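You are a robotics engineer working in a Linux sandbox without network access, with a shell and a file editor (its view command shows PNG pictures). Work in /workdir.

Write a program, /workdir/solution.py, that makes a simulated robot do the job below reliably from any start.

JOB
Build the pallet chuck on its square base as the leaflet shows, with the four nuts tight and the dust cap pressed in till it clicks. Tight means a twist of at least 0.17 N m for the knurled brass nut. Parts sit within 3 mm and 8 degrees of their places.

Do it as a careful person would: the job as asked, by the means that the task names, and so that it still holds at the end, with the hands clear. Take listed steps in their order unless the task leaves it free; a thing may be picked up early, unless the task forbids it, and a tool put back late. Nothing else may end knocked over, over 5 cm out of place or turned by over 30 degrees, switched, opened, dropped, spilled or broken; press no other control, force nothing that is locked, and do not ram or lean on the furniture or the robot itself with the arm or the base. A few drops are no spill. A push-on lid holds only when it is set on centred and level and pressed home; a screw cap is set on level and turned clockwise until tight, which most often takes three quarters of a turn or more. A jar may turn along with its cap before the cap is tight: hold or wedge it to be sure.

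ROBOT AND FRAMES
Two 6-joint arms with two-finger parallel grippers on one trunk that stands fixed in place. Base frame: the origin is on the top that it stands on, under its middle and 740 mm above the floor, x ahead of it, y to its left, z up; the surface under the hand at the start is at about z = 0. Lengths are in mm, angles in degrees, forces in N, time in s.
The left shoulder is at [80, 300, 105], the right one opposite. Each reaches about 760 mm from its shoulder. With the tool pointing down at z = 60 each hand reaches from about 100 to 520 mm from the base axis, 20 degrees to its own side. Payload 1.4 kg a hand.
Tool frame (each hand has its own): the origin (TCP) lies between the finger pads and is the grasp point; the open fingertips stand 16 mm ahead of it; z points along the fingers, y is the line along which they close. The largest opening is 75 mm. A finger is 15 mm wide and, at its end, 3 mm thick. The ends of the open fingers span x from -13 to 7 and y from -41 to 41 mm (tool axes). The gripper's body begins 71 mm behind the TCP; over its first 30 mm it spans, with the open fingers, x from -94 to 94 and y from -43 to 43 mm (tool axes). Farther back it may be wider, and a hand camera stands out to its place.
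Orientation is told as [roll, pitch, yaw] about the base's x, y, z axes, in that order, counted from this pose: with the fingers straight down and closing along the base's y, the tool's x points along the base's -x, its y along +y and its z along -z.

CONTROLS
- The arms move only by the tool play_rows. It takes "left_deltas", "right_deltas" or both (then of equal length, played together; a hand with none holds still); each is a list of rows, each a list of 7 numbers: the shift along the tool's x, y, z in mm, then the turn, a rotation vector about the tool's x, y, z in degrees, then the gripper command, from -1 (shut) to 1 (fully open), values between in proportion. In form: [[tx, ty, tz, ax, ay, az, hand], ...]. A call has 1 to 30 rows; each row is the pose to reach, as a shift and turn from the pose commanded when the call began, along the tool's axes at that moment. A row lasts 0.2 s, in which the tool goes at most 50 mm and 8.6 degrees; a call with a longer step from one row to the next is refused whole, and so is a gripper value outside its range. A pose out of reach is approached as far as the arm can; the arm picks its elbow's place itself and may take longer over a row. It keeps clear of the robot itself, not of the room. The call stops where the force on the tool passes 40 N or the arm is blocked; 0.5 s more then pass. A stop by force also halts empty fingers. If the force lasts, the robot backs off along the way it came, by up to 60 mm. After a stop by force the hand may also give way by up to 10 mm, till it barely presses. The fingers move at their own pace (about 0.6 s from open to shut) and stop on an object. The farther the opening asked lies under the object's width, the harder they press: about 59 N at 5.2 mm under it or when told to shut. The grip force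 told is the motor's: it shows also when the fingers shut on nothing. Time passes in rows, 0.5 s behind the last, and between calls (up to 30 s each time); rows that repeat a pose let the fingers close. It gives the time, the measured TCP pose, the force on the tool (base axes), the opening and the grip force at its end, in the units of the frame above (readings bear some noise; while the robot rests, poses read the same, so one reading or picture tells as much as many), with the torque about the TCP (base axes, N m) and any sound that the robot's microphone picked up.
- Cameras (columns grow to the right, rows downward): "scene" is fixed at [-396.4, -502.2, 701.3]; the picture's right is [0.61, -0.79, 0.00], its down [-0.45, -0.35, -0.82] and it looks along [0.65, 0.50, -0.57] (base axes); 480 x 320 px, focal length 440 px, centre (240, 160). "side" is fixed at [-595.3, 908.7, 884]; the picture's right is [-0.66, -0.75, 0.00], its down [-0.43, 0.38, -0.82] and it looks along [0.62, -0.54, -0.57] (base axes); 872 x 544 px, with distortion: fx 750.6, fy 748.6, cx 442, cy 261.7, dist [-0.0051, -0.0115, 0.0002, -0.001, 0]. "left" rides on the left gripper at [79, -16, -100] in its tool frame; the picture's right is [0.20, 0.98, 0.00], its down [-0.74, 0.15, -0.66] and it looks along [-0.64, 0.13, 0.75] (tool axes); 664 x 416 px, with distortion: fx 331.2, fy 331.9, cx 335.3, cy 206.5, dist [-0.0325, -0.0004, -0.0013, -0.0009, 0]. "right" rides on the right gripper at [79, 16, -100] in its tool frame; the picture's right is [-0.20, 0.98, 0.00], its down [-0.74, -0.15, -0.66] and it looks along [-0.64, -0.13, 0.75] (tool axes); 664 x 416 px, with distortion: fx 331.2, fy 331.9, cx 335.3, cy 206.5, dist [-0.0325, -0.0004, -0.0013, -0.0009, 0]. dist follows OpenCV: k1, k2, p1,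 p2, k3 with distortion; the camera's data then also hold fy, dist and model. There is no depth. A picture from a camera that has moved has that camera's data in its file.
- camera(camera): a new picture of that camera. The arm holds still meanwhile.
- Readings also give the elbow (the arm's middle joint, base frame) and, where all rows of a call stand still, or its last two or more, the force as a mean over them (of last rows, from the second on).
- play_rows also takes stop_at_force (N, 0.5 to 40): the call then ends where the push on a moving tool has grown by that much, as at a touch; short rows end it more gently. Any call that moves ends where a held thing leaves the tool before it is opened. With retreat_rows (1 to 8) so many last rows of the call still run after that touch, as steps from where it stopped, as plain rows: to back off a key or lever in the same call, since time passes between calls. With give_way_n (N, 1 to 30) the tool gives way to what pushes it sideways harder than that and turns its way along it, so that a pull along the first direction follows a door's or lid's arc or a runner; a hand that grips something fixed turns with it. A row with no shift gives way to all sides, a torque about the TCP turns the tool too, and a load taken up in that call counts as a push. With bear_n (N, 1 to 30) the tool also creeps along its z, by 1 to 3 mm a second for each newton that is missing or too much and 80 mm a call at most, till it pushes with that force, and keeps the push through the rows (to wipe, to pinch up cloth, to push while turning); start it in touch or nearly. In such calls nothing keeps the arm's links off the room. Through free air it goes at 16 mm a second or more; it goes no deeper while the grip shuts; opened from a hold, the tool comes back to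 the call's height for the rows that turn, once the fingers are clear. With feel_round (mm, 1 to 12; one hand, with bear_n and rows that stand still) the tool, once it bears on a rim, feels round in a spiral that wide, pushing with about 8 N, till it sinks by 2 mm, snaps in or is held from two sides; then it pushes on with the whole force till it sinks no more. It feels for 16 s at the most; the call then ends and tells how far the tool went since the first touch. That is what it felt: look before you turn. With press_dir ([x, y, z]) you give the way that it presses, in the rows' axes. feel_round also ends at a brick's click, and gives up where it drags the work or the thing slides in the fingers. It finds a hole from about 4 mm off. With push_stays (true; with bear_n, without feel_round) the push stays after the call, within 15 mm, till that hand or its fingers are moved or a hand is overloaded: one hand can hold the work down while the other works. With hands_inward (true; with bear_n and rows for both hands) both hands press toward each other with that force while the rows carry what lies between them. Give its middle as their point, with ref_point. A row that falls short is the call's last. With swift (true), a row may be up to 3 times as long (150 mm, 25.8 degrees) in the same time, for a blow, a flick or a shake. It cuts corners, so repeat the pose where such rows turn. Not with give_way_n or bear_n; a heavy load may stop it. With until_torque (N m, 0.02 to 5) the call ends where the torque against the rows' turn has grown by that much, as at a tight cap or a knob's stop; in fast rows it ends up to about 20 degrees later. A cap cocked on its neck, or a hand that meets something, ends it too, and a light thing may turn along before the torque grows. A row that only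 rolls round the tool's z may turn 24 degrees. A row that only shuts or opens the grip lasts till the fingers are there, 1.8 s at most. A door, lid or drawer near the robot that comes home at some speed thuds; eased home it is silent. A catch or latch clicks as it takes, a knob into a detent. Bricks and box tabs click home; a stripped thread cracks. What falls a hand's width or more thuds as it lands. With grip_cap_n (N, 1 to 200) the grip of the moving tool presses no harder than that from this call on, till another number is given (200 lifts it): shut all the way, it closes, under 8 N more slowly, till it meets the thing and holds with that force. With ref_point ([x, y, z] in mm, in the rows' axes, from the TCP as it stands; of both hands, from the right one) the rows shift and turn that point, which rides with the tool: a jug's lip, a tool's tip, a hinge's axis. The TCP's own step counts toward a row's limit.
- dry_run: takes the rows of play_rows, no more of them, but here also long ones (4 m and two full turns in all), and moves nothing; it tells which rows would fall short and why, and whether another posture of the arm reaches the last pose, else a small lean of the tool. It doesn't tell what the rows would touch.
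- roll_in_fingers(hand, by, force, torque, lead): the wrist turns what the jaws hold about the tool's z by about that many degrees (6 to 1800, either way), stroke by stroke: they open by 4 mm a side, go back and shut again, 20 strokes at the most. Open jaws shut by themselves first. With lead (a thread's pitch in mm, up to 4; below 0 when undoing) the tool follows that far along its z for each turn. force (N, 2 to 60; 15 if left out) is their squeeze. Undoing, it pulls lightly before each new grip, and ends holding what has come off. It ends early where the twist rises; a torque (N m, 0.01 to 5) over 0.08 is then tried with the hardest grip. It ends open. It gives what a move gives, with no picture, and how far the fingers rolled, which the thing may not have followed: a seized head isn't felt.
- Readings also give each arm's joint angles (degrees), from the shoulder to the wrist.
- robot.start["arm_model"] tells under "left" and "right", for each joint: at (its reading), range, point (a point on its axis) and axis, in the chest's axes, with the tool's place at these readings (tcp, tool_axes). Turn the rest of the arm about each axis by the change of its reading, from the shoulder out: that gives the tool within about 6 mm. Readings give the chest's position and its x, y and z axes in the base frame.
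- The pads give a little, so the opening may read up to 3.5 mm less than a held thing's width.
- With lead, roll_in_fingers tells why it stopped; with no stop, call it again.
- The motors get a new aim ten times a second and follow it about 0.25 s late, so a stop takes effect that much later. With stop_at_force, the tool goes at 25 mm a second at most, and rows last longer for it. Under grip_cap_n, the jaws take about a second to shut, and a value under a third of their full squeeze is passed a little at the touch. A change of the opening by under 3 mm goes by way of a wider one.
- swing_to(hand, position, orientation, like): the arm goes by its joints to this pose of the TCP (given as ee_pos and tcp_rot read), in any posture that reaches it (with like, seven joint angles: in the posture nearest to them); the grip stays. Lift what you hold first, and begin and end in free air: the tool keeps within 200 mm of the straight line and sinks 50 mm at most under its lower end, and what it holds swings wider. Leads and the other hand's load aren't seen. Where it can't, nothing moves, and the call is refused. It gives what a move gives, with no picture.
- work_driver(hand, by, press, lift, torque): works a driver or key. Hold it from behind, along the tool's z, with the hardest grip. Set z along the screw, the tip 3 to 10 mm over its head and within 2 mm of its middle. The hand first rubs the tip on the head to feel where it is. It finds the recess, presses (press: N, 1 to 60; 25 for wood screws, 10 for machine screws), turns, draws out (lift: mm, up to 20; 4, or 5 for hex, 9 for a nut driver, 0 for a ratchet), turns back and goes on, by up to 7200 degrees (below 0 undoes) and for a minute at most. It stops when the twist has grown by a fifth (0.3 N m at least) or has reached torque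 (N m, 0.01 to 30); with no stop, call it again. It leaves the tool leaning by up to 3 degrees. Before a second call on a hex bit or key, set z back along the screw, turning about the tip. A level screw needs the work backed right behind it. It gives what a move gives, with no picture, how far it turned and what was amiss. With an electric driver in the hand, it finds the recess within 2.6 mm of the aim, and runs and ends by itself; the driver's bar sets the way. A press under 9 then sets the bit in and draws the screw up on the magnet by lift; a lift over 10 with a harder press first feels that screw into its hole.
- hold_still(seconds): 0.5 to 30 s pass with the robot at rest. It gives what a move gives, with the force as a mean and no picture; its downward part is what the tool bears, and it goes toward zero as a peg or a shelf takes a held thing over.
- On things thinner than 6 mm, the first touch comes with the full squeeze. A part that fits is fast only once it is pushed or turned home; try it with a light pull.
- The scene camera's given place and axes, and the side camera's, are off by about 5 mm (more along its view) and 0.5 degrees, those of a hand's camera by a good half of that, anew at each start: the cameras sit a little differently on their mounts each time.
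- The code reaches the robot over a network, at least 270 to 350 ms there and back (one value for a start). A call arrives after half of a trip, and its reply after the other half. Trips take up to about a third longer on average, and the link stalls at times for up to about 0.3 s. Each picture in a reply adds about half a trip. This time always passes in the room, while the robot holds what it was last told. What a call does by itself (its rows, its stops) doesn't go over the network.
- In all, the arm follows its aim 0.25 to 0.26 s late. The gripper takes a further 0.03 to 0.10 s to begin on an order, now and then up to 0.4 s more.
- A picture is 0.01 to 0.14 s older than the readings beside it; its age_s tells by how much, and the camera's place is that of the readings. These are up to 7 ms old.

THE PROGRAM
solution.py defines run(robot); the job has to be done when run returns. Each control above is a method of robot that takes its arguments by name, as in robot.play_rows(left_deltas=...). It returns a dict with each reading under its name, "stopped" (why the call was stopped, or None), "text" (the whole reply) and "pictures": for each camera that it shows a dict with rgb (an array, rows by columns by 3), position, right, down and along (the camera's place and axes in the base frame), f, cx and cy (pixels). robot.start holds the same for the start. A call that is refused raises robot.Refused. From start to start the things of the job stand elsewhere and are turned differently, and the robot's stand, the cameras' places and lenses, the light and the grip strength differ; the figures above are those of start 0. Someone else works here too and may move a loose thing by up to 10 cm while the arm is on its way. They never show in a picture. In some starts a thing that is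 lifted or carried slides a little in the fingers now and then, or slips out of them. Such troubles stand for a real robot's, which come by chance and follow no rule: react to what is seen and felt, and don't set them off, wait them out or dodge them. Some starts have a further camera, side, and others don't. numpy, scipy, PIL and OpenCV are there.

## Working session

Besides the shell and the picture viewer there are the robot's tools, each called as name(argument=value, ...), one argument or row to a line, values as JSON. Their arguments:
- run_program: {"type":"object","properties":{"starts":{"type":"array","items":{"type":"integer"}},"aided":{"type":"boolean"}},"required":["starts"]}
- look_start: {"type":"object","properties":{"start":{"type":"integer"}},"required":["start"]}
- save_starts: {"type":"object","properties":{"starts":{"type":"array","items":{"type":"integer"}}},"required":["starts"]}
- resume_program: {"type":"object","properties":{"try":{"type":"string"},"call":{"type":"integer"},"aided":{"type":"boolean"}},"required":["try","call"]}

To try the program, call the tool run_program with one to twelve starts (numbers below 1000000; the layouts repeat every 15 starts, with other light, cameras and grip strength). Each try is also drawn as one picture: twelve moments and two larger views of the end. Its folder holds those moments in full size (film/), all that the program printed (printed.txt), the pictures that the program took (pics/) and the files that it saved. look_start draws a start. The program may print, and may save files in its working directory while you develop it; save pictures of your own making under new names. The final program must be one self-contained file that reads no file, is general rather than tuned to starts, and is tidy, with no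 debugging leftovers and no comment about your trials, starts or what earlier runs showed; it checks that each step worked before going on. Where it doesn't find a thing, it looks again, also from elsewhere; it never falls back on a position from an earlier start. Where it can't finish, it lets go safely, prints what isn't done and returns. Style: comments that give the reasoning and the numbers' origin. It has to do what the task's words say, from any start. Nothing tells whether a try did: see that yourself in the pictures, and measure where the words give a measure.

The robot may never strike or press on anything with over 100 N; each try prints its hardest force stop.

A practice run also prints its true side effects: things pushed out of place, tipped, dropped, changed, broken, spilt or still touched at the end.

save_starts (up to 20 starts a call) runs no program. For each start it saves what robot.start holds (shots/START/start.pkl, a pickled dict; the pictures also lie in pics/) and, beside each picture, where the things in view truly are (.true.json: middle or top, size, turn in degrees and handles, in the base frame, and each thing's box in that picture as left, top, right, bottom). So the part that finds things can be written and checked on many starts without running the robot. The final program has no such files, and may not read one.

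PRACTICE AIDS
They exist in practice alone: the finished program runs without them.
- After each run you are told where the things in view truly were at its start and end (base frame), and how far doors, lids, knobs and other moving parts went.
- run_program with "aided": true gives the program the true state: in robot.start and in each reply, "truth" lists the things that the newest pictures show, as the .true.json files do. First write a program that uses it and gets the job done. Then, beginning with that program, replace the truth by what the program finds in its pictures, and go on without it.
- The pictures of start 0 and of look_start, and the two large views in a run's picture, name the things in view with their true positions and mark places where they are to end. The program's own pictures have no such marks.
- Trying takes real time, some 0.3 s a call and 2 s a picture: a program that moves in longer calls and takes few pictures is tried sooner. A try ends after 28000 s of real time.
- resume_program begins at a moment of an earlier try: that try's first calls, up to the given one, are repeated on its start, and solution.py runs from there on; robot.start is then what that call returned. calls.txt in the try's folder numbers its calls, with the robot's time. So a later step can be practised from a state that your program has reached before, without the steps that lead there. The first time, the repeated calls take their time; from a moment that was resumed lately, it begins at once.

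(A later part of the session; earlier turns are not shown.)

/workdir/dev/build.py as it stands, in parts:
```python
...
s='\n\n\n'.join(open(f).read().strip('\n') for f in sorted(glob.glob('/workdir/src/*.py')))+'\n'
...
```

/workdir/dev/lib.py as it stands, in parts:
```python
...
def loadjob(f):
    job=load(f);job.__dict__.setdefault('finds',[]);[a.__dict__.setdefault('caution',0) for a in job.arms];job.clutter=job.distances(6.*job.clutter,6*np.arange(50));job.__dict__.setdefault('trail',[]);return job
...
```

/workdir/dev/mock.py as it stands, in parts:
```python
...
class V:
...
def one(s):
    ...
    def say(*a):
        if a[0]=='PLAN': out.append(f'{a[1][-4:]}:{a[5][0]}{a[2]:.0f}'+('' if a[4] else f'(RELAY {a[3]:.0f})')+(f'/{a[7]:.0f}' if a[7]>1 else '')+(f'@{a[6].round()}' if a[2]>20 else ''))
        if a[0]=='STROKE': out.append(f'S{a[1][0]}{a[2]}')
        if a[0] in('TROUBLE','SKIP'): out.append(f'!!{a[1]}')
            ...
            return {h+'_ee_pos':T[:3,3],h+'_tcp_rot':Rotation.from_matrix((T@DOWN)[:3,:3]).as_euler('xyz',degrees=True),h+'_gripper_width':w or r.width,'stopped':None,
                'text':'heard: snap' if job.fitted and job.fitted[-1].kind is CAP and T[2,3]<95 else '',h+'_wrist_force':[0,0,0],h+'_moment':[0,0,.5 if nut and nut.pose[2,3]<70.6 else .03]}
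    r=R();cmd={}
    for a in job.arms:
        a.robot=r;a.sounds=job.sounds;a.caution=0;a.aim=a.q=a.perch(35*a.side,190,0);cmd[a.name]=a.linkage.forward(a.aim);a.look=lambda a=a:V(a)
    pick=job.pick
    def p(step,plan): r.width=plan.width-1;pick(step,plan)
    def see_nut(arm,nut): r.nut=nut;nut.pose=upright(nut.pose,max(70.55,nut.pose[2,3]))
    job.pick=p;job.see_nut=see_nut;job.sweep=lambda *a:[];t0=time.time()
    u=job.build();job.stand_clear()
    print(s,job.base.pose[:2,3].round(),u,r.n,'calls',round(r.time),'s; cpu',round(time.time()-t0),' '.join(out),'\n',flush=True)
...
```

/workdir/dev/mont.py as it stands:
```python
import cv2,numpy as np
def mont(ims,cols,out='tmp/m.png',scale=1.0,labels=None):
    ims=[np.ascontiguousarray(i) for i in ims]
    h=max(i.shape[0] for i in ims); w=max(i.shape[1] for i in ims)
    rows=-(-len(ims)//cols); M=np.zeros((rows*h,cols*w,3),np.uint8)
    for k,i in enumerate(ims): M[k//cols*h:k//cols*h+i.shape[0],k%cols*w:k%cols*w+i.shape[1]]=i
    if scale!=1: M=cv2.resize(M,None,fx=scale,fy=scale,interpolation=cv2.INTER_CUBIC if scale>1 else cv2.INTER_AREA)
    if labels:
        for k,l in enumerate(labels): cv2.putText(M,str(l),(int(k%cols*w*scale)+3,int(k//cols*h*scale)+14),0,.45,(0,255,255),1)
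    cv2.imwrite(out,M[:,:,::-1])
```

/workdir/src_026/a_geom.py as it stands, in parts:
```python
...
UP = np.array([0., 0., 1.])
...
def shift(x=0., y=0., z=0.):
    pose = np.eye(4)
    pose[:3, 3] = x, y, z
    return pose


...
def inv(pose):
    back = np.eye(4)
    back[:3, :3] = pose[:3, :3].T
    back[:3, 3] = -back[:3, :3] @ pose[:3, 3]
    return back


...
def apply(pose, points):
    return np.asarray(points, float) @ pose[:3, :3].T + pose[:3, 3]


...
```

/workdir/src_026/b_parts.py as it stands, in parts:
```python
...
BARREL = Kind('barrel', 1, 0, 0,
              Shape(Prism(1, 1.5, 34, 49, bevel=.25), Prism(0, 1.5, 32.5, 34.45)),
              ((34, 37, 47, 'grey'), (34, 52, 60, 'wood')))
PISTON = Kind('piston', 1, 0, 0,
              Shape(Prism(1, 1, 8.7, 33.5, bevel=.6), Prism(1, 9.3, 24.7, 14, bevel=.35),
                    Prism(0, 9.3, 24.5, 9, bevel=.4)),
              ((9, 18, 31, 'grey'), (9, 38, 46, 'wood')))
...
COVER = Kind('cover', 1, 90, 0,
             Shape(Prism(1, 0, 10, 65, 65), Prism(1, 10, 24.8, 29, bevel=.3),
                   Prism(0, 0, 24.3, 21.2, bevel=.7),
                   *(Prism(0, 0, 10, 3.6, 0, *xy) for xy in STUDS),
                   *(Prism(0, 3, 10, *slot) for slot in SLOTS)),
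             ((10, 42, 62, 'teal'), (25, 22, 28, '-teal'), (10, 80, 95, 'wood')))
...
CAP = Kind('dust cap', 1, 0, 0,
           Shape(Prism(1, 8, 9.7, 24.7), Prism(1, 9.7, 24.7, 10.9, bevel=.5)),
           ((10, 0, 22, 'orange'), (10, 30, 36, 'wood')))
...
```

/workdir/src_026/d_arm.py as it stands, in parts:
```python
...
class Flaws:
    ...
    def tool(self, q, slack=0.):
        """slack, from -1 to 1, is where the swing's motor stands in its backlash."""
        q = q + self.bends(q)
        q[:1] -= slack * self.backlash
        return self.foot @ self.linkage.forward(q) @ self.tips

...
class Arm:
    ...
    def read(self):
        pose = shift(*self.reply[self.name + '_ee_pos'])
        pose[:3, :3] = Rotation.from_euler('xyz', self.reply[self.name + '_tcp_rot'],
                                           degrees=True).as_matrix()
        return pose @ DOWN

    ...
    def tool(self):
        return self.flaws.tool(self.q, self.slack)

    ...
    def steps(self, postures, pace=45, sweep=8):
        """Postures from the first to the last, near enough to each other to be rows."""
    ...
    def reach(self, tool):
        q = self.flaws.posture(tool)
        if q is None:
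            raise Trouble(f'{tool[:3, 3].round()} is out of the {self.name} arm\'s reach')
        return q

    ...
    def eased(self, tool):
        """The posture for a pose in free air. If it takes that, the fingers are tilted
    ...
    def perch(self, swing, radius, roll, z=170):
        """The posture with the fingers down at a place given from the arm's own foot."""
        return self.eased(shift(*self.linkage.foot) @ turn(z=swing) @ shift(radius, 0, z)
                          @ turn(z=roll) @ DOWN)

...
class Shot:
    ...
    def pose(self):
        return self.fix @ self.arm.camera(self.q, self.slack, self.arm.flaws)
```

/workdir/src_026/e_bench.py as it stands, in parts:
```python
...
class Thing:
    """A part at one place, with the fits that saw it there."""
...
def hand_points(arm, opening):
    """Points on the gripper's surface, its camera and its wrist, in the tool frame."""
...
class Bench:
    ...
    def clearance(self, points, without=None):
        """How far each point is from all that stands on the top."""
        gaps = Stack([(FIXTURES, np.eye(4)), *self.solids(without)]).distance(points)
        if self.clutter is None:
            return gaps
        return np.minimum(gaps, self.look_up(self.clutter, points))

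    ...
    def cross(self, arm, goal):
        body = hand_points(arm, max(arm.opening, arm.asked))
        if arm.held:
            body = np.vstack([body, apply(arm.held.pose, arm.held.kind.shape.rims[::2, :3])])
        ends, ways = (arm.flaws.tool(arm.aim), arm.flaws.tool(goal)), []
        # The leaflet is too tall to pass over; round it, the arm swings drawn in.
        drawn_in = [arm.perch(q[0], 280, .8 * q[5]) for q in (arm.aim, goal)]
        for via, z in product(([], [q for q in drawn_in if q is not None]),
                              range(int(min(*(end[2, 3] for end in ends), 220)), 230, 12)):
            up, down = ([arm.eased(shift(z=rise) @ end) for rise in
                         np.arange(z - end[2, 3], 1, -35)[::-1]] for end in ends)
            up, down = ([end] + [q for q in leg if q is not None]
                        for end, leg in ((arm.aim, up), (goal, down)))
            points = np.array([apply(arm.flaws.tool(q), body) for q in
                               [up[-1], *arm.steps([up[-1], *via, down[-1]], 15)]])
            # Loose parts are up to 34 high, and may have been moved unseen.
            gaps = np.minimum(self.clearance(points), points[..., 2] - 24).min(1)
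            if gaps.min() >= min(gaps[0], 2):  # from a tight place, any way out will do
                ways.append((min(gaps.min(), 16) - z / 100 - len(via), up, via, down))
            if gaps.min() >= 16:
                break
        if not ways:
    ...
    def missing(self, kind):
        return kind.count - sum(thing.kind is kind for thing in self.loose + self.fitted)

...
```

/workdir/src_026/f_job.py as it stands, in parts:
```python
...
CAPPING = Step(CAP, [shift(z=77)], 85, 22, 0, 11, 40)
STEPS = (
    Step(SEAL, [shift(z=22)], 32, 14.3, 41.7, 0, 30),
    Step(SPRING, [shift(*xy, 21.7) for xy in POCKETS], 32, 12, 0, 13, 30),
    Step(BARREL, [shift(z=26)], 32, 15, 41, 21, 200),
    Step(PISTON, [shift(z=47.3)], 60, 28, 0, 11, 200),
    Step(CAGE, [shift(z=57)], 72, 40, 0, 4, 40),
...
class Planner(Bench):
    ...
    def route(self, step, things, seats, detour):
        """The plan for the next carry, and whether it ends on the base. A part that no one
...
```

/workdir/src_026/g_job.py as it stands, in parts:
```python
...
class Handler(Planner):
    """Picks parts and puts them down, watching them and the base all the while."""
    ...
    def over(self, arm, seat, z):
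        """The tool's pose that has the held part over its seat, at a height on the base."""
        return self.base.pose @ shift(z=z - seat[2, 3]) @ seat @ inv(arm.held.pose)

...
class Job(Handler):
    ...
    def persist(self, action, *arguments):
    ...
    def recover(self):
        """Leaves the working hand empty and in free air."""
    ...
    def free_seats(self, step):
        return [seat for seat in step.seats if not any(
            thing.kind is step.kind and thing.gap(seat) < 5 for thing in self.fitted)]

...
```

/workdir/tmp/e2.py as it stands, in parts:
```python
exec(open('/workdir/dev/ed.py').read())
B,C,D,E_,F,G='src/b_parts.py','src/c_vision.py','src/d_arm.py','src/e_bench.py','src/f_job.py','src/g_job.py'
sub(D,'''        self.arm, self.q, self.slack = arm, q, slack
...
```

```bash
cd /workdir && export OMP_NUM_THREADS=1 OPENBLAS_NUM_THREADS=1 && cat > tmp/cw.py <<'EOF'
exec(open('/workdir/dev/lib.py').read())
job=loadjob('runs/023_start77/state_970.pkl');arms=job.arms;job.arms=arms[:1];arm=arms[0]
things=[t for t in job.loose if t.kind is CAP]
for dx in (0,-6,-12):
    things[0].pose[0,3]=91.7+dx;arm.held=None
    plan,_=job.route(CAPPING,things,CAPPING.seats,False)
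    arm.held=Thing(CAP,inv(plan.take));arm.q=arm.aim=arm.eased(shift(z=30)@plan.thing.pose@plan.take);arm.asked=0
    goal=arm.reach(job.over(arm,plan.seat,97));print(arm.q,goal)
    body=hand_points(arm,21)
    for z in (0,60,120):
        a=arm.eased(shift(z=z+60)@arm.tool);b=arm.eased(shift(z=z)@arm.flaws.tool(goal))
        if a is None or b is None: print(z,None);continue
        for via in ([],[np.r_[(a+b)[:5]/2,a[5]]],[np.r_[(a+b)[:5]/2,b[5]]]):
            P=np.array([apply(arm.flaws.tool(q),body) for q in [a,*arm.steps([a,*via,b],15)]])
            g=job.clearance(P,things[0]);print(z,g.min(1)[:9].round(),g.min().round(),P.reshape(-1,3)[g.argmin()].round())
EOF
python tmp/cw.py
```

```text
PLAN dust cap 3.334948251484335 3.334948251484335 True left [  91.7  -109.66] 8.0 22
[-81.09  30.33 -10.92 -16.5    6.45 103.32] [-39.57  18.83  -8.12 -16.27  -1.51   1.  ]
0 [34. 26. 19. 16. 16. 20. 28. 39. 44.] 16.0 [   5. -102.  215.]
0 [34. 40. 48. 56. 66. 74. 66. 59. 56.] 17.0 [287.  53. 108.]
0 [34. 17.  2. -8. -7.  2.  7. 16. 20.] -8.0 [ -6. -80. 214.]
60 [20. 12.  6.  4.  7. 13. 23. 32. 37.] 4.0 [  2. -89. 271.]
60 [20. 26. 34. 44. 54. 66. 78. 90. 90.] 20.0 [ -31. -123.  274.]
60 [ 20.   3. -11. -17. -11.  -3.   2.   9.  13.] -17.0 [ -8. -66. 267.]
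120 [ 5. -3. -7. -7. -2.  7. 19. 21. 28.] -7.0 [-12. -86. 328.]
120 [ 5. 11. 19. 29. 40. 51. 63. 75. 88.] 5.0 [ -32. -108.  334.]
120 [  5. -11. -23. -24. -15. -10.  -4.  -0.   9.] -24.0 [-10. -53. 317.]
PLAN dust cap 3.542295484747361 3.542295484747361 True left [  85.7  -109.66] 8.0 22
[-81.93  30.15 -10.67 -16.47   6.43 104.17] [-39.57  18.83  -8.12 -16.27  -1.51   1.  ]
0 [32. 25. 18. 13. 12. 15. 21. 31. 40.] 12.0 [ 10. -92. 216.]
0 [32. 38. 44. 52. 60. 70. 72. 65. 59.] 17.0 [287.  53. 108.]
0 [ 32.  16.  -0. -11. -12.  -3.   3.  12.  16.] -12.0 [  1. -60. 215.]
60 [19. 11.  5.  1.  2.  7. 16. 27. 31.] 1.0 [ -4. -91. 272.]
60 [19. 24. 31. 39. 48. 58. 69. 80. 91.] 19.0 [ -37. -123.  274.]
60 [ 19.   2. -13. -21. -16.  -7.  -2.   5.  10.] -21.0 [-13. -67. 267.]
120 [  4.  -4.  -9. -11.  -7.   0.  11.  17.  22.] -11.0 [ -7. -77. 326.]
120 [ 4.  8. 15. 23. 33. 43. 54. 65. 76.] 4.0 [ -38. -108.  334.]
120 [  4. -13. -26. -29. -20. -14.  -7.  -4.   5.] -29.0 [-15. -53. 318.]
PLAN dust cap 3.6506769514801984 3.6506769514801984 True left [  79.7  -109.66] 0.0 22
[-79.25  28.7   -7.14 -20.02  -1.56 101.42] [-46.62  17.19  -5.08  -9.76  -1.08 -82.12]
0 [ 34.  15.  -2. -12.  -7.  -1.   5.   8.  17.] -12.0 [ -4. -71. 228.]
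0 [34. 38. 43. 50. 57. 65. 72. 66. 61.] 17.0 [246.  50. 108.]
0 [ 34.  13.  -8. -23. -22. -21. -17. -10.  -5.] -23.0 [-17. -68. 227.]
60 [ 18.  -1. -16. -20. -13.  -9.  -4.  -1.  16.] -20.0 [ -6. -55. 280.]
60 [18. 22. 28. 35. 43. 51. 61. 70. 80.] 18.0 [ -28. -121.  289.]
60 [ 18.  -4. -23. -32. -29. -28. -21. -22.  -1.] -32.0 [-18. -52. 279.]
120 [  1. -17. -28. -24. -18. -15. -11.  -5.  18.] -28.0 [-18. -61. 335.]
120 [ 1.  5. 11. 18. 27. 35. 45. 54. 64.] 1.0 [ -29. -103.  348.]
120 [  1. -20. -36. -34. -34. -29. -22. -18.   6.] -36.0 [-26. -60. 334.]
```

```bash
cd /workdir && export OMP_NUM_THREADS=1 OPENBLAS_NUM_THREADS=1 && python - <<'EOF'
p='src/e_bench.py';s=open(p).read()
a="""        # The leaflet is too tall to pass over; round it, the arm swings drawn in.
        drawn_in = [arm.perch(q[0], 280, .8 * q[5]) for q in (arm.aim, goal)]
        for via, z in product(([], [q for q in drawn_in if q is not None]),
                              range(int(min(*(end[2, 3] for end in ends), 220)), 230, 12)):
"""
b="""        drawn_in = [arm.perch(q[0], 280, .8 * q[5]) for q in (arm.aim, goal)]
        heights = range(int(min(*(end[2, 3] for end in ends), 220)), 230, 12)
        for detour, z in product(range(4), heights):
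"""
assert a in s;s=s.replace(a,b)
a="""                        for end, leg in ((arm.aim, up), (goal, down)))
"""
b=a+"""            # The leaflet and the camera pole are too tall to pass over. To get round them, the
            # arm swings drawn in, or rolls the hand on only one half of the way.
            via = ([], [q for q in drawn_in if q is not None],
                   *([np.r_[(up[-1] + down[-1])[:5] / 2, leg[-1][5]]] for leg in (up, down)))[detour]
"""
b=b.replace("""            via = ([], [q for q in drawn_in if q is not None],
                   *([np.r_[(up[-1] + down[-1])[:5] / 2, leg[-1][5]]] for leg in (up, down)))[detour]
""","""            late, early = (np.r_[(up[-1] + down[-1])[:5] / 2, leg[-1][5]] for leg in (up, down))
            via = [q for q in ([], drawn_in, [late], [early])[detour] if q is not None]
""")
assert a in s;s=s.replace(a,b);open(p,'w').write(s)
EOF
cat > dev/x_drop2.py <<'EOF'

def experiment(job):
    rng = np.random.default_rng(int(abs(job.arms[0].robot.start['left_ee_pos'][2]) * 1000 + abs(job.arms[0].robot.start['right_ee_pos'][1]) * 10) + int(job.arms[0].robot.start['pictures']['left']['rgb'].sum()))
    proxy = job.arms[0].robot; plain = proxy.play_rows; armed = []; dropped = []
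    def play_rows(**kw):
        key = [k for k in kw if 'deltas' in k][0]; rows = kw[key]
        if not armed or len(rows) < 7: return plain(**kw)
        arm = armed.pop()
        if not arm.held: return plain(**kw)
        k = int(rng.integers(1, min(len(rows) - 1, 26)))
        kw[key] = rows[:k] + [r[:6] + [min(1., (arm.opening + 16) / 37.5 - 1)] for r in (rows + rows[-1:] * 4)[k:k + 4]]
        rep = dict(plain(**kw)); rep['stopped'] = 'TEST DROP'; dropped.append(arm.held.kind.name[:4])
        say('DROPPED', arm.held.kind.name, 'at row', k, 'of', len(rows), np.array(rep[arm.name + '_ee_pos'])); return rep
    proxy.play_rows = play_rows
    pick = Handler.pick; due = []
    def pick2(self, step, plan):
        armed.clear(); pick(self, step, plan)
        if due and due.pop(): armed.append(plan.arm)
    Handler.pick = pick2
    out = print; globals()['print'] = lambda *a, **k: out(*a, **k) if 'file' in k else None
    try:
        job.persist(job.survey); job.TRIES = 7
        for step in STEPS:
            job.sounds.clear()
            while job.free_seats(step):
                due[:] = [rng.random() < {'barrel': .08, 'piston': .15, 'cover': .15, 'seal': .15, 'spring': .2, 'dust cap': .6, 'key block': .4}.get(step.kind.name, .3)]
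                try: job.persist(job.fit_part, step)
                except Trouble as e:
                    say('GAVE UP', step.kind.name, e); out('GAVE UP', _N[0], step.kind.name, e)
                    if step.kind in (BARREL, PISTON, COVER): return
                    job.recover(); job.trail = []
                    if not job.missing(step.kind): job.loose.remove([t for t in job.loose if t.kind is step.kind][-1])
                    job.fitted.append(Thing(step.kind, job.free_seats(step)[0]))
        job.troubles = 0
        job.persist(job.stand_clear)
    finally:
        globals()['print'] = out; out('DROPS', *dropped)
EOF
timeout 200 python dev/mock.py 2 7 2>&1 | tail; python dev/build.py limit=62 exp=dev/x_drop2.py; rm -rf src_027; cp -r src src_027; df -h /workdir | tail -1
```

```text
Traceback (most recent call last):
  File "/workdir/dev/mock.py", line 49, in <module>
    Pool(2).map(one,S,1)
    ~~~~~~~~~~~^^^^^^^^^
AttributeError: type object 'S' has no attribute 'pose'
2239 lines 116457 bytes
/dev/vda        252G   15G   67G  19% /
```

```bash
cd /workdir && export OMP_NUM_THREADS=1 OPENBLAS_NUM_THREADS=1 && sed -i "s/job.sweep=lambda \*a:\[\];/job.sweep=lambda *a:[];job.hunt=lambda k,*a:out.append('HUNT'+k.name);print('missing',[k.name for k in KINDS[1:] if job.missing(k)]);/" dev/mock.py && timeout 200 python dev/mock.py 2 7 2>&1 | tail
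```

```text
missing ['piston', 'spring']
Giving up: a spring is nowhere to be seen.
7 [ 411. -239.] ['spring not fitted', 'barrel not fitted', 'piston not fitted', 'ball cage not fitted', 'cover not fitted', 'nut not fitted', 'key block not fitted', 'dust cap not fitted'] 91 calls 155 s; cpu 8 seal:r7 ring:r1 ring:r2 ring:r2 ring:r3 ring:r7/24 HUNTspring HUNTspring HUNTspring !!a spring is nowhere to be seen 

missing []
2 [315.  74.] [] 489 calls 922 s; cpu 31 seal:l7 ring:l1 ring:l1 ring:l1 ring:l2 ring:l2 ring:r2/8 rrel:l2/8 ston:l15 cage:l4 over:r4/16 nut:l1 nut:r2/8 nut:l2/8 nut:r26/24@[  76. -181.] Sl21 Sl13 Sl21 Sl21 Sl21 Sl13 Sl21 Sl21 Sl21 lock:r2/8 lock:r3/8 lock:l4/16 lock:l8  cap:l3/8 
```

run_program(
  starts=[112,113,114,115,116,117,118,119,120,121,122,123],
)

```text
start 112: the program ran to its end; ended at 1137 s after 660 calls; force stops 0; side effects: none; picture: runs/027_start112/film.png
truly, at the start (base frame, mm): square chuck base middle [412.0, -245.0, 41.0], turned 13.0 degrees; yellow die spring middle [397.0, 69.0, 13.0], turned 136.0 degrees; yellow die spring middle [457.0, 83.0, 13.0], turned 120.0 degrees; yellow die spring middle [516.0, -22.0, 13.0], turned -162.0 degrees; yellow die spring middle [414.0, -120.0, 13.0], turned 115.0 degrees; yellow die spring middle [290.0, -263.0, 13.0], turned -145.0 degrees; yellow die spring middle [270.0, 83.0, 13.0], turned 7.0 degrees; red seal middle [170.0, 79.0, 14.0], turned -93.0 degrees; chuck barrel middle [416.0, -39.0, 17.0], turned -84.0 degrees; steel piston middle [161.0, -198.0, 13.0], turned -165.0 degrees; brass ball cage middle [41.0, -105.0, 9.0], turned 111.0 degrees; teal chuck cover middle [416.0, -421.0, 13.0], turned -91.0 degrees; steel key block middle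 [294.0, -623.0, 14.0], turned -14.0 degrees; steel key block middle [226.0, -454.0, 14.0], turned -88.0 degrees; steel key block middle [275.0, -415.0, 14.0], turned 138.0 degrees; steel key block middle [293.0, -479.0, 14.0], turned -69.0 degrees
truly, at the end (base frame, mm): square chuck base middle [412.0, -245.0, 41.0], turned 13.0 degrees; yellow die spring middle [416.0, -217.0, 35.0], turned -151.0 degrees; yellow die spring middle [431.0, -233.0, 35.0], turned 43.0 degrees; yellow die spring middle [395.0, -222.0, 35.0], turned 98.0 degrees; yellow die spring middle [389.0, -243.0, 35.0], turned -132.0 degrees; yellow die spring middle [404.0, -260.0, 35.0], turned -71.0 degrees; red seal middle [410.0, -239.0, 24.0], turned -160.0 degrees; chuck barrel middle [410.0, -239.0, 43.0], turned -144.0 degrees; steel piston middle [410.0, -238.0, 59.0], turned 108.0 degrees; brass ball cage middle [411.0, -239.0, 66.0], turned -18.0 degrees; teal chuck cover middle [411.0, -238.0, 73.0], turned -77.0 degrees; steel key block middle [400.0, -195.0, 78.0], turned 104.0 degrees; steel key block middle [455.0, -228.0, 78.0], turned 13.0 degrees; steel key block middle [367.0, -249.0, 78.0], turned -167.0 degrees; steel key block middle [421.0, -282.0, 78.0], turned -77.0 degrees; knurled brass nut middle [473.0, -277.0, 83.0], turned -87.0 degrees
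DROPS dust

start 113: the program ran to its end; ended at 2061 s after 1041 calls; force stops 0; side effects: none; picture: runs/027_start113/film.png
truly, at the start (base frame, mm): square chuck base middle [380.0, 65.0, 41.0], turned 89.0 degrees; yellow die spring middle [259.0, 21.0, 13.0], turned -49.0 degrees; yellow die spring middle [99.0, 155.0, 13.0], turned 38.0 degrees; yellow die spring middle [184.0, 285.0, 13.0], turned 112.0 degrees; yellow die spring middle [495.0, 58.0, 13.0], turned -76.0 degrees; yellow die spring middle [211.0, 13.0, 13.0], turned -148.0 degrees; yellow die spring middle [181.0, 198.0, 13.0], turned 142.0 degrees; red seal middle [265.0, 407.0, 14.0], turned -105.0 degrees; chuck barrel middle [408.0, 224.0, 17.0], turned -162.0 degrees; steel piston middle [422.0, 352.0, 13.0], turned 12.0 degrees; brass ball cage middle [370.0, 436.0, 9.0], turned 108.0 degrees; teal chuck cover middle [437.0, -91.0, 13.0], turned -92.0 degrees; steel key block middle [347.0, -371.0, 14.0], turned 145.0 degrees; steel key block middle [244.0, -231.0, 14.0], turned 91.0 degrees; steel key block middle [524.0, -228.0, 14.0], turned 178.0 degrees; steel key block middle [115.0, -178.0, 14.0], turned 7.0 degrees
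truly, at the end (base frame, mm): square chuck base middle [380.0, 65.0, 41.0], turned 89.0 degrees; yellow die spring middle [373.0, 43.0, 35.0], turned -19.0 degrees; yellow die spring middle [354.0, 54.0, 35.0], turned 22.0 degrees; yellow die spring middle [355.0, 77.0, 35.0], turned 54.0 degrees; yellow die spring middle [393.0, 54.0, 35.0], turned -31.0 degrees; yellow die spring middle [393.0, 75.0, 35.0], turned -118.0 degrees; yellow die spring middle [374.0, 87.0, 35.0], turned 112.0 degrees; red seal middle [374.0, 65.0, 24.0], turned 132.0 degrees; chuck barrel middle [374.0, 65.0, 43.0], turned 134.0 degrees; steel piston middle [373.0, 65.0, 59.0], turned -30.0 degrees; teal chuck cover middle [374.0, 65.0, 73.0], turned -91.0 degrees; steel key block middle [373.0, 20.0, 78.0], turned -92.0 degrees; steel key block middle [329.0, 66.0, 78.0], turned -1.0 degrees; steel key block middle [375.0, 110.0, 78.0], turned 89.0 degrees; steel key block middle [419.0, 64.0, 78.0], turned 179.0 degrees; knurled brass nut middle [424.0, 12.0, 83.0], turned 44.0 degrees
DROPS key  dust

start 114: the program ran to its end; ended at 1426 s after 733 calls; force stops 0; side effects: none; picture: runs/027_start114/film.png
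truly, at the start (base frame, mm): square chuck base middle [335.0, -156.0, 41.0], turned -89.0 degrees; yellow die spring middle [193.0, -39.0, 13.0], turned 33.0 degrees; yellow die spring middle [187.0, 65.0, 13.0], turned -178.0 degrees; yellow die spring middle [210.0, -230.0, 13.0], turned -169.0 degrees; yellow die spring middle [137.0, -94.0, 13.0], turned 169.0 degrees; yellow die spring middle [173.0, 0.0, 13.0], turned 39.0 degrees; yellow die spring middle [205.0, 263.0, 13.0], turned 40.0 degrees; red seal middle [288.0, 163.0, 14.0], turned -72.0 degrees; chuck barrel middle [399.0, 6.0, 17.0], turned -135.0 degrees; steel piston middle [458.0, 177.0, 13.0], turned 4.0 degrees; brass ball cage middle [66.0, 101.0, 9.0], turned -4.0 degrees; teal chuck cover middle [427.0, -317.0, 13.0], turned -92.0 degrees; steel key block middle [91.0, -571.0, 14.0], turned 149.0 degrees; steel key block middle [289.0, -435.0, 14.0], turned 49.0 degrees; steel key block middle [295.0, -288.0, 14.0], turned -20.0 degrees; steel key block middle [171.0, -464.0, 14.0], turned -49.0 degrees
truly, at the end (base frame, mm): square chuck base middle [335.0, -156.0, 41.0], turned -89.0 degrees; yellow die spring middle [361.0, -167.0, 34.0], turned 136.0 degrees; yellow die spring middle [323.0, -167.0, 35.0], turned -155.0 degrees; yellow die spring middle [342.0, -134.0, 35.0], turned -5.0 degrees; yellow die spring middle [361.0, -145.0, 35.0], turned -50.0 degrees; red seal middle [342.0, -156.0, 24.0], turned 165.0 degrees; chuck barrel middle [342.0, -155.0, 43.0], turned -128.0 degrees; steel piston middle [342.0, -156.0, 59.0], turned -39.0 degrees; brass ball cage middle [342.0, -156.0, 66.0], turned 18.0 degrees; teal chuck cover middle [342.0, -156.0, 73.0], turned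 -89.0 degrees; steel key block middle [387.0, -156.0, 78.0], turned 1.0 degrees; steel key block middle [343.0, -201.0, 78.0], turned 91.0 degrees; steel key block middle [297.0, -157.0, 78.0], turned 0.0 degrees; steel key block middle [341.0, -111.0, 78.0], turned 91.0 degrees; knurled brass nut middle [393.0, -103.0, 83.0], turned -36.0 degrees; knurled brass nut middle [289.0, -104.0, 83.0], turned -107.0 degrees
DROPS key  dust

start 115: the program ran to its end; ended at 1653 s after 948 calls; force stops 0; side effects: none; picture: runs/027_start115/film.png
truly, at the start (base frame, mm): square chuck base middle [372.0, 151.0, 41.0], turned -94.0 degrees; yellow die spring middle [529.0, 417.0, 13.0], turned -1.0 degrees; yellow die spring middle [302.0, -28.0, 13.0], turned -92.0 degrees; yellow die spring middle [488.0, 163.0, 13.0], turned -144.0 degrees; yellow die spring middle [342.0, 266.0, 13.0], turned 16.0 degrees; yellow die spring middle [481.0, 239.0, 13.0], turned 161.0 degrees; red seal middle [297.0, 509.0, 14.0], turned -122.0 degrees; chuck barrel middle [179.0, 148.0, 17.0], turned 36.0 degrees; steel piston middle [443.0, 317.0, 13.0], turned 4.0 degrees; brass ball cage middle [521.0, 480.0, 9.0], turned -64.0 degrees; teal chuck cover middle [421.0, -19.0, 13.0], turned -178.0 degrees; steel key block middle [215.0, -107.0, 14.0], turned 31.0 degrees; steel key block middle [478.0, -184.0, 14.0], turned 163.0 degrees; steel key block middle [241.0, -199.0, 14.0], turned -91.0 degrees; steel key block middle [196.0, -256.0, 14.0], turned -57.0 degrees; knurled brass nut middle [196.0, -67.0, 7.0], turned 102.0 degrees
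truly, at the end (base frame, mm): square chuck base middle [372.0, 151.0, 41.0], turned -93.0 degrees; yellow die spring middle [358.0, 141.0, 34.0], turned -50.0 degrees; yellow die spring middle [377.0, 129.0, 35.0], turned -87.0 degrees; yellow die spring middle [360.0, 162.0, 35.0], turned 0.0 degrees; yellow die spring middle [397.0, 138.0, 35.0], turned -145.0 degrees; red seal middle [378.0, 151.0, 24.0], turned 164.0 degrees; chuck barrel middle [378.0, 151.0, 43.0], turned 78.0 degrees; steel piston middle [378.0, 150.0, 59.0], turned -30.0 degrees; brass ball cage middle [378.0, 150.0, 66.0], turned 64.0 degrees; teal chuck cover middle [378.0, 150.0, 73.0], turned 177.0 degrees; steel key block middle [423.0, 147.0, 78.0], turned 176.0 degrees; steel key block middle [255.0, -78.0, 6.0], turned 118.0 degrees; steel key block middle [376.0, 105.0, 78.0], turned -93.0 degrees; steel key block middle [333.0, 152.0, 78.0], turned -3.0 degrees; knurled brass nut middle [433.0, 199.0, 83.0], turned 158.0 degrees; knurled brass nut middle [329.0, 205.0, 83.0], turned 40.0 degrees
GAVE UP 842 key block [423. 141. 106.] is out of the right arm's reach
DROPS spri spri nut key  key  key

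start 116: the program ran to its end; ended at 1360 s after 749 calls; force stops 0; side effects: none; picture: runs/027_start116/film.png
truly, at the start (base frame, mm): square chuck base middle [372.0, -168.0, 41.0], turned 179.0 degrees; yellow die spring middle [472.0, -62.0, 13.0], turned 14.0 degrees; yellow die spring middle [407.0, -37.0, 13.0], turned 175.0 degrees; yellow die spring middle [347.0, 141.0, 13.0], turned -94.0 degrees; yellow die spring middle [132.0, -54.0, 13.0], turned 104.0 degrees; yellow die spring middle [256.0, -135.0, 13.0], turned -116.0 degrees; yellow die spring middle [56.0, 64.0, 13.0], turned 107.0 degrees; red seal middle [266.0, 215.0, 14.0], turned -104.0 degrees; chuck barrel middle [176.0, -180.0, 17.0], turned -6.0 degrees; steel piston middle [424.0, 26.0, 13.0], turned -166.0 degrees; brass ball cage middle [514.0, 175.0, 9.0], turned 122.0 degrees; teal chuck cover middle [441.0, -334.0, 13.0], turned -88.0 degrees; steel key block middle [473.0, -604.0, 14.0], turned -76.0 degrees; steel key block middle [146.0, -275.0, 14.0], turned -99.0 degrees; steel key block middle [159.0, -377.0, 14.0], turned 177.0 degrees; steel key block middle [518.0, -506.0, 14.0], turned -98.0 degrees
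truly, at the end (base frame, mm): square chuck base middle [372.0, -168.0, 41.0], turned 179.0 degrees; yellow die spring middle [383.0, -194.0, 35.0], turned -62.0 degrees; yellow die spring middle [362.0, -155.0, 35.0], turned 160.0 degrees; yellow die spring middle [383.0, -156.0, 35.0], turned -138.0 degrees; yellow die spring middle [350.0, -175.0, 35.0], turned 58.0 degrees; yellow die spring middle [361.0, -194.0, 35.0], turned -142.0 degrees; red seal middle [372.0, -175.0, 24.0], turned -84.0 degrees; chuck barrel middle [372.0, -175.0, 43.0], turned -1.0 degrees; steel piston middle [373.0, -175.0, 59.0], turned -176.0 degrees; brass ball cage middle [372.0, -175.0, 66.0], turned 105.0 degrees; teal chuck cover middle [372.0, -175.0, 73.0], turned -91.0 degrees; steel key block middle [510.0, -619.0, 10.0], turned -96.0 degrees; steel key block middle [228.0, -225.0, 6.0], turned -43.0 degrees; steel key block middle [327.0, -174.0, 78.0], turned -1.0 degrees; steel key block middle [418.0, -175.0, 78.0], turned -1.0 degrees; knurled brass nut middle [321.0, -122.0, 83.0], turned 89.0 degrees
GAVE UP 720 key block no arm can get at the fallen key block
GAVE UP 727 key block no arm can get at the fallen key block
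DROPS ball nut nut key  key

start 117: the program ran to its end; ended at 2310 s after 1133 calls; force stops 0; side effects: none; picture: runs/027_start117/film.png
truly, at the start (base frame, mm): square chuck base middle [204.0, 113.0, 41.0], turned -88.0 degrees; yellow die spring middle [390.0, 454.0, 13.0], turned 144.0 degrees; yellow die spring middle [102.0, 49.0, 13.0], turned 76.0 degrees; yellow die spring middle [311.0, 53.0, 13.0], turned -82.0 degrees; yellow die spring middle [73.0, -62.0, 13.0], turned -57.0 degrees; yellow die spring middle [122.0, 372.0, 13.0], turned 57.0 degrees; yellow die spring middle [264.0, 584.0, 13.0], turned -166.0 degrees; red seal middle [217.0, 454.0, 14.0], turned -83.0 degrees; chuck barrel middle [348.0, 259.0, 17.0], turned -109.0 degrees; steel piston middle [343.0, 390.0, 13.0], turned -91.0 degrees; brass ball cage middle [332.0, 140.0, 9.0], turned 44.0 degrees; teal chuck cover middle [319.0, -84.0, 13.0], turned -91.0 degrees; steel key block middle [239.0, -352.0, 14.0], turned 147.0 degrees; steel key block middle [218.0, -25.0, 14.0], turned -31.0 degrees; steel key block middle [208.0, -273.0, 14.0], turned 62.0 degrees; steel key block middle [398.0, -310.0, 14.0], turned -153.0 degrees
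truly, at the end (base frame, mm): square chuck base middle [204.0, 112.0, 41.0], turned -88.0 degrees; yellow die spring middle [191.0, 123.0, 35.0], turned 131.0 degrees; yellow die spring middle [132.0, 78.0, 6.0], turned 146.0 degrees; yellow die spring middle [210.0, 135.0, 34.0], turned -78.0 degrees; yellow die spring middle [212.0, 90.0, 35.0], turned -41.0 degrees; yellow die spring middle [192.0, 101.0, 35.0], turned 121.0 degrees; red seal middle [211.0, 113.0, 24.0], turned -169.0 degrees; chuck barrel middle [211.0, 113.0, 43.0], turned -140.0 degrees; steel piston middle [212.0, 113.0, 59.0], turned -155.0 degrees; brass ball cage middle [211.0, 113.0, 66.0], turned 34.0 degrees; teal chuck cover middle [211.0, 113.0, 73.0], turned -88.0 degrees; steel key block middle [166.0, 111.0, 78.0], turned -178.0 degrees; steel key block middle [213.0, 68.0, 78.0], turned -88.0 degrees; steel key block middle [256.0, 115.0, 78.0], turned -178.0 degrees; steel key block middle [209.0, 158.0, 78.0], turned 92.0 degrees; knurled brass nut middle [157.0, 163.0, 83.0], turned 54.0 degrees
GAVE UP 658 spring the hand does not get to the spring
GAVE UP 896 nut no arm can get at the fallen nut
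DROPS spri nut nut key  key  dust

start 118: the program ran to its end; ended at 1770 s after 995 calls; force stops 0; side effects: none; picture: runs/027_start118/film.png
truly, at the start (base frame, mm): square chuck base middle [327.0, 11.0, 41.0], turned -85.0 degrees; yellow die spring middle [217.0, -49.0, 13.0], turned -166.0 degrees; yellow die spring middle [282.0, -173.0, 13.0], turned -56.0 degrees; yellow die spring middle [173.0, 60.0, 13.0], turned 109.0 degrees; yellow die spring middle [510.0, 387.0, 13.0], turned 2.0 degrees; yellow die spring middle [175.0, 139.0, 13.0], turned 91.0 degrees; yellow die spring middle [495.0, 104.0, 13.0], turned 66.0 degrees; red seal middle [234.0, 309.0, 14.0], turned -87.0 degrees; chuck barrel middle [401.0, 162.0, 17.0], turned 175.0 degrees; steel piston middle [253.0, 440.0, 13.0], turned 171.0 degrees; brass ball cage middle [510.0, 269.0, 9.0], turned -163.0 degrees; teal chuck cover middle [403.0, -165.0, 13.0], turned -54.0 degrees; steel key block middle [610.0, -361.0, 14.0], turned -25.0 degrees; steel key block middle [473.0, -30.0, 14.0], turned -22.0 degrees; steel key block middle [435.0, -428.0, 14.0], turned -79.0 degrees; steel key block middle [568.0, -242.0, 14.0], turned -134.0 degrees
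truly, at the end (base frame, mm): square chuck base middle [327.0, 11.0, 41.0], turned -85.0 degrees; yellow die spring middle [332.0, 34.0, 35.0], turned -145.0 degrees; yellow die spring middle [336.0, -10.0, 35.0], turned 130.0 degrees; yellow die spring middle [314.0, 22.0, 35.0], turned 97.0 degrees; yellow die spring middle [316.0, 0.0, 35.0], turned 56.0 degrees; red seal middle [334.0, 12.0, 24.0], turned -114.0 degrees; chuck barrel middle [333.0, 12.0, 43.0], turned 160.0 degrees; steel piston middle [334.0, 12.0, 59.0], turned 42.0 degrees; brass ball cage middle [334.0, 12.0, 66.0], turned 127.0 degrees; teal chuck cover middle [333.0, 11.0, 73.0], turned 5.0 degrees; steel key block middle [337.0, -34.0, 78.0], turned 95.0 degrees; steel key block middle [288.0, 8.0, 78.0], turned 5.0 degrees; steel key block middle [330.0, 56.0, 78.0], turned 94.0 degrees; steel key block middle [378.0, 15.0, 78.0], turned 5.0 degrees; knurled brass nut middle [390.0, -36.0, 83.0], turned -177.0 degrees; knurled brass nut middle [382.0, 68.0, 83.0], turned -137.0 degrees
DROPS seal spri spri ball nut nut key  key  key

start 119: the program ran to its end; ended at 1872 s after 1074 calls; force stops 1, the hardest at 40 N; side effects: none; picture: runs/027_start119/film.png
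truly, at the start (base frame, mm): square chuck base middle [341.0, -56.0, 41.0], turned -88.0 degrees; yellow die spring middle [169.0, 126.0, 13.0], turned -2.0 degrees; yellow die spring middle [484.0, -59.0, 13.0], turned -76.0 degrees; yellow die spring middle [150.0, 47.0, 13.0], turned -27.0 degrees; yellow die spring middle [182.0, -118.0, 13.0], turned -151.0 degrees; yellow die spring middle [157.0, -67.0, 13.0], turned 23.0 degrees; yellow die spring middle [211.0, -19.0, 13.0], turned 55.0 degrees; red seal middle [216.0, 297.0, 14.0], turned -94.0 degrees; chuck barrel middle [410.0, 103.0, 17.0], turned -61.0 degrees; steel piston middle [431.0, 297.0, 13.0], turned -84.0 degrees; brass ball cage middle [448.0, 399.0, 9.0], turned 108.0 degrees; teal chuck cover middle [387.0, -230.0, 13.0], turned -102.0 degrees; steel key block middle [559.0, -460.0, 14.0], turned 80.0 degrees; steel key block middle [133.0, -345.0, 14.0], turned 83.0 degrees; steel key block middle [234.0, -364.0, 14.0], turned -59.0 degrees; steel key block middle [378.0, -486.0, 14.0], turned 69.0 degrees
truly, at the end (base frame, mm): square chuck base middle [341.0, -56.0, 41.0], turned -88.0 degrees; yellow die spring middle [347.0, -33.0, 35.0], turned 12.0 degrees; yellow die spring middle [366.0, -44.0, 34.0], turned -63.0 degrees; yellow die spring middle [348.0, -77.0, 35.0], turned -39.0 degrees; yellow die spring middle [329.0, -67.0, 35.0], turned -161.0 degrees; yellow die spring middle [328.0, -45.0, 35.0], turned -23.0 degrees; yellow die spring middle [367.0, -66.0, 34.0], turned -29.0 degrees; red seal middle [347.0, -55.0, 24.0], turned -177.0 degrees; chuck barrel middle [348.0, -55.0, 43.0], turned -83.0 degrees; steel piston middle [348.0, -56.0, 59.0], turned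 -96.0 degrees; brass ball cage middle [348.0, -55.0, 66.0], turned 55.0 degrees; teal chuck cover middle [347.0, -56.0, 73.0], turned -88.0 degrees; steel key block middle [346.0, -11.0, 78.0], turned 92.0 degrees; steel key block middle [392.0, -55.0, 78.0], turned -178.0 degrees; steel key block middle [311.0, -182.0, 14.0], turned 100.0 degrees; steel key block middle [302.0, -58.0, 78.0], turned -178.0 degrees
DROPS spri spri spri cove nut nut key  key

start 120: the program ran to its end; ended at 1406 s after 764 calls; force stops 0; side effects: none; picture: runs/027_start120/film.png
truly, at the start (base frame, mm): square chuck base middle [332.0, 98.0, 41.0], turned -91.0 degrees; yellow die spring middle [188.0, 47.0, 13.0], turned -55.0 degrees; yellow die spring middle [77.0, 147.0, 13.0], turned -102.0 degrees; yellow die spring middle [117.0, 111.0, 13.0], turned -55.0 degrees; yellow die spring middle [359.0, 386.0, 13.0], turned -73.0 degrees; yellow die spring middle [470.0, 451.0, 13.0], turned -109.0 degrees; yellow die spring middle [455.0, 87.0, 13.0], turned -1.0 degrees; red seal middle [181.0, 436.0, 14.0], turned -92.0 degrees; chuck barrel middle [433.0, 233.0, 17.0], turned -95.0 degrees; steel piston middle [468.0, 378.0, 13.0], turned -98.0 degrees; brass ball cage middle [402.0, 556.0, 9.0], turned -68.0 degrees; teal chuck cover middle [422.0, -79.0, 13.0], turned -96.0 degrees; steel key block middle [144.0, 4.0, 14.0], turned 21.0 degrees; steel key block middle [229.0, -130.0, 14.0], turned -128.0 degrees; steel key block middle [181.0, -208.0, 14.0], turned 63.0 degrees; steel key block middle [305.0, -119.0, 14.0], turned 90.0 degrees
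truly, at the end (base frame, mm): square chuck base middle [332.0, 98.0, 41.0], turned -91.0 degrees; yellow die spring middle [357.0, 86.0, 35.0], turned -71.0 degrees; yellow die spring middle [320.0, 109.0, 35.0], turned -72.0 degrees; yellow die spring middle [339.0, 119.0, 35.0], turned -27.0 degrees; yellow die spring middle [319.0, 87.0, 35.0], turned -90.0 degrees; yellow die spring middle [358.0, 108.0, 35.0], turned -155.0 degrees; yellow die spring middle [338.0, 75.0, 35.0], turned 58.0 degrees; red seal middle [339.0, 98.0, 24.0], turned 165.0 degrees; chuck barrel middle [338.0, 98.0, 43.0], turned -155.0 degrees; steel piston middle [339.0, 98.0, 59.0], turned -144.0 degrees; brass ball cage middle [338.0, 98.0, 66.0], turned -135.0 degrees; teal chuck cover middle [339.0, 97.0, 73.0], turned -91.0 degrees; steel key block middle [294.0, 98.0, 78.0], turned 178.0 degrees; steel key block middle [384.0, 96.0, 78.0], turned -1.0 degrees; steel key block middle [340.0, 142.0, 78.0], turned 89.0 degrees; steel key block middle [338.0, 52.0, 78.0], turned 88.0 degrees
DROPS spri nut nut key  key  dust

start 121: the program ran to its end; ended at 1212 s after 695 calls; force stops 0; side effects: none; picture: runs/027_start121/film.png
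truly, at the start (base frame, mm): square chuck base middle [343.0, 50.0, 41.0], turned -90.0 degrees; yellow die spring middle [397.0, 155.0, 13.0], turned 163.0 degrees; yellow die spring middle [191.0, 302.0, 13.0], turned 164.0 degrees; yellow die spring middle [205.0, 61.0, 13.0], turned -20.0 degrees; yellow die spring middle [191.0, 101.0, 13.0], turned 168.0 degrees; yellow die spring middle [354.0, 425.0, 13.0], turned -21.0 degrees; red seal middle [248.0, 397.0, 14.0], turned -92.0 degrees; chuck barrel middle [395.0, 254.0, 17.0], turned 3.0 degrees; steel piston middle [558.0, 360.0, 13.0], turned -177.0 degrees; brass ball cage middle [444.0, 418.0, 9.0], turned -27.0 degrees; teal chuck cover middle [427.0, -117.0, 13.0], turned -91.0 degrees; steel key block middle [241.0, -229.0, 14.0], turned 172.0 degrees; steel key block middle [167.0, -292.0, 14.0], turned 133.0 degrees; steel key block middle [154.0, -164.0, 14.0], turned -79.0 degrees; steel key block middle [171.0, 1.0, 14.0], turned 32.0 degrees; knurled brass nut middle [221.0, -90.0, 7.0], turned -31.0 degrees
truly, at the end (base frame, mm): square chuck base middle [344.0, 50.0, 41.0], turned -90.0 degrees; yellow die spring middle [369.0, 61.0, 34.0], turned 178.0 degrees; yellow die spring middle [369.0, 39.0, 35.0], turned -114.0 degrees; yellow die spring middle [350.0, 72.0, 34.0], turned -8.0 degrees; yellow die spring middle [331.0, 61.0, 35.0], turned -102.0 degrees; yellow die spring middle [331.0, 39.0, 35.0], turned -95.0 degrees; red seal middle [350.0, 50.0, 24.0], turned -165.0 degrees; chuck barrel middle [350.0, 50.0, 43.0], turned -65.0 degrees; steel piston middle [351.0, 51.0, 59.0], turned 109.0 degrees; brass ball cage middle [350.0, 50.0, 66.0], turned -114.0 degrees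; teal chuck cover middle [350.0, 50.0, 73.0], turned -90.0 degrees; steel key block middle [350.0, 5.0, 78.0], turned -90.0 degrees; steel key block middle [395.0, 50.0, 78.0], turned 0.0 degrees; steel key block middle [305.0, 50.0, 78.0], turned -180.0 degrees; steel key block middle [350.0, 95.0, 78.0], turned 90.0 degrees; knurled brass nut middle [298.0, -2.0, 83.0], turned -47.0 degrees
DROPS spri spri pist nut

start 122: the program ran to its end; ended at 1448 s after 800 calls; force stops 0; side effects: none; picture: runs/027_start122/film.png
truly, at the start (base frame, mm): square chuck base middle [309.0, 73.0, 41.0], turned -87.0 degrees; yellow die spring middle [334.0, 530.0, 13.0], turned -168.0 degrees; yellow die spring middle [253.0, 403.0, 13.0], turned -15.0 degrees; yellow die spring middle [254.0, -170.0, 13.0], turned 127.0 degrees; yellow die spring middle [203.0, 347.0, 13.0], turned 149.0 degrees; yellow die spring middle [207.0, 78.0, 13.0], turned 115.0 degrees; yellow die spring middle [247.0, -58.0, 13.0], turned 145.0 degrees; red seal middle [348.0, 402.0, 14.0], turned -87.0 degrees; chuck barrel middle [412.0, 259.0, 17.0], turned -158.0 degrees; steel piston middle [476.0, 403.0, 13.0], turned -138.0 degrees; brass ball cage middle [179.0, 256.0, 9.0], turned -31.0 degrees; teal chuck cover middle [423.0, -118.0, 13.0], turned 88.0 degrees; steel key block middle [450.0, -19.0, 14.0], turned 128.0 degrees; steel key block middle [315.0, -30.0, 14.0], turned 149.0 degrees; steel key block middle [304.0, -99.0, 14.0], turned 39.0 degrees; steel key block middle [308.0, -344.0, 14.0], turned -66.0 degrees
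truly, at the end (base frame, mm): square chuck base middle [309.0, 73.0, 41.0], turned -87.0 degrees; yellow die spring middle [297.0, 62.0, 35.0], turned -166.0 degrees; yellow die spring middle [314.0, 96.0, 35.0], turned -87.0 degrees; yellow die spring middle [317.0, 52.0, 35.0], turned 161.0 degrees; yellow die spring middle [296.0, 84.0, 35.0], turned 62.0 degrees; yellow die spring middle [335.0, 63.0, 35.0], turned -64.0 degrees; yellow die spring middle [334.0, 86.0, 35.0], turned 33.0 degrees; red seal middle [315.0, 74.0, 24.0], turned -146.0 degrees; chuck barrel middle [315.0, 74.0, 43.0], turned 165.0 degrees; steel piston middle [315.0, 74.0, 59.0], turned -154.0 degrees; teal chuck cover middle [316.0, 73.0, 73.0], turned 93.0 degrees; steel key block middle [271.0, 71.0, 78.0], turned -177.0 degrees; steel key block middle [361.0, 76.0, 78.0], turned -177.0 degrees; steel key block middle [318.0, 29.0, 78.0], turned 93.0 degrees; steel key block middle [313.0, 118.0, 78.0], turned -87.0 degrees; knurled brass nut middle [365.0, 128.0, 83.0], turned 2.0 degrees
DROPS spri spri nut nut key

start 123: the program ran to its end; ended at 2113 s after 1098 calls; force stops 1, the hardest at 40 N; side effects: none; picture: runs/027_start123/film.png
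truly, at the start (base frame, mm): square chuck base middle [274.0, -49.0, 41.0], turned 89.0 degrees; yellow die spring middle [158.0, 39.0, 13.0], turned 137.0 degrees; yellow die spring middle [330.0, 90.0, 13.0], turned -135.0 degrees; yellow die spring middle [433.0, 35.0, 13.0], turned 99.0 degrees; yellow die spring middle [291.0, 42.0, 13.0], turned -135.0 degrees; yellow die spring middle [381.0, -14.0, 13.0], turned 23.0 degrees; yellow die spring middle [417.0, -54.0, 13.0], turned -116.0 degrees; red seal middle [238.0, 280.0, 14.0], turned -114.0 degrees; chuck barrel middle [486.0, 321.0, 17.0], turned 174.0 degrees; steel piston middle [446.0, 109.0, 13.0], turned -75.0 degrees; brass ball cage middle [384.0, 290.0, 9.0], turned -69.0 degrees; teal chuck cover middle [443.0, -175.0, 13.0], turned 90.0 degrees; steel key block middle [265.0, -245.0, 14.0], turned 24.0 degrees; steel key block middle [278.0, -330.0, 14.0], turned 75.0 degrees; steel key block middle [340.0, -496.0, 14.0], turned 44.0 degrees; steel key block middle [470.0, -425.0, 14.0], turned 77.0 degrees
truly, at the end (base frame, mm): square chuck base middle [274.0, -49.0, 41.0], turned 89.0 degrees; yellow die spring middle [249.0, -60.0, 35.0], turned 106.0 degrees; yellow die spring middle [287.0, -38.0, 35.0], turned -152.0 degrees; yellow die spring middle [249.0, -38.0, 35.0], turned 70.0 degrees; yellow die spring middle [268.0, -27.0, 35.0], turned -122.0 degrees; yellow die spring middle [268.0, -71.0, 34.0], turned 23.0 degrees; red seal middle [268.0, -49.0, 24.0], turned 172.0 degrees; chuck barrel middle [268.0, -50.0, 43.0], turned 92.0 degrees; steel piston middle [268.0, -50.0, 59.0], turned -76.0 degrees; brass ball cage middle [268.0, -50.0, 66.0], turned -124.0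 degrees; teal chuck cover middle [268.0, -50.0, 73.0], turned 89.0 degrees; steel key block middle [313.0, -50.0, 78.0], turned -1.0 degrees; steel key block middle [268.0, -95.0, 78.0], turned -90.0 degrees; steel key block middle [400.0, -374.0, 22.0], turned 135.0 degrees; steel key block middle [224.0, -49.0, 78.0], turned 179.0 degrees; knurled brass nut middle [321.0, 2.0, 83.0], turned -140.0 degrees
DROPS spri ball cove key  dust
```

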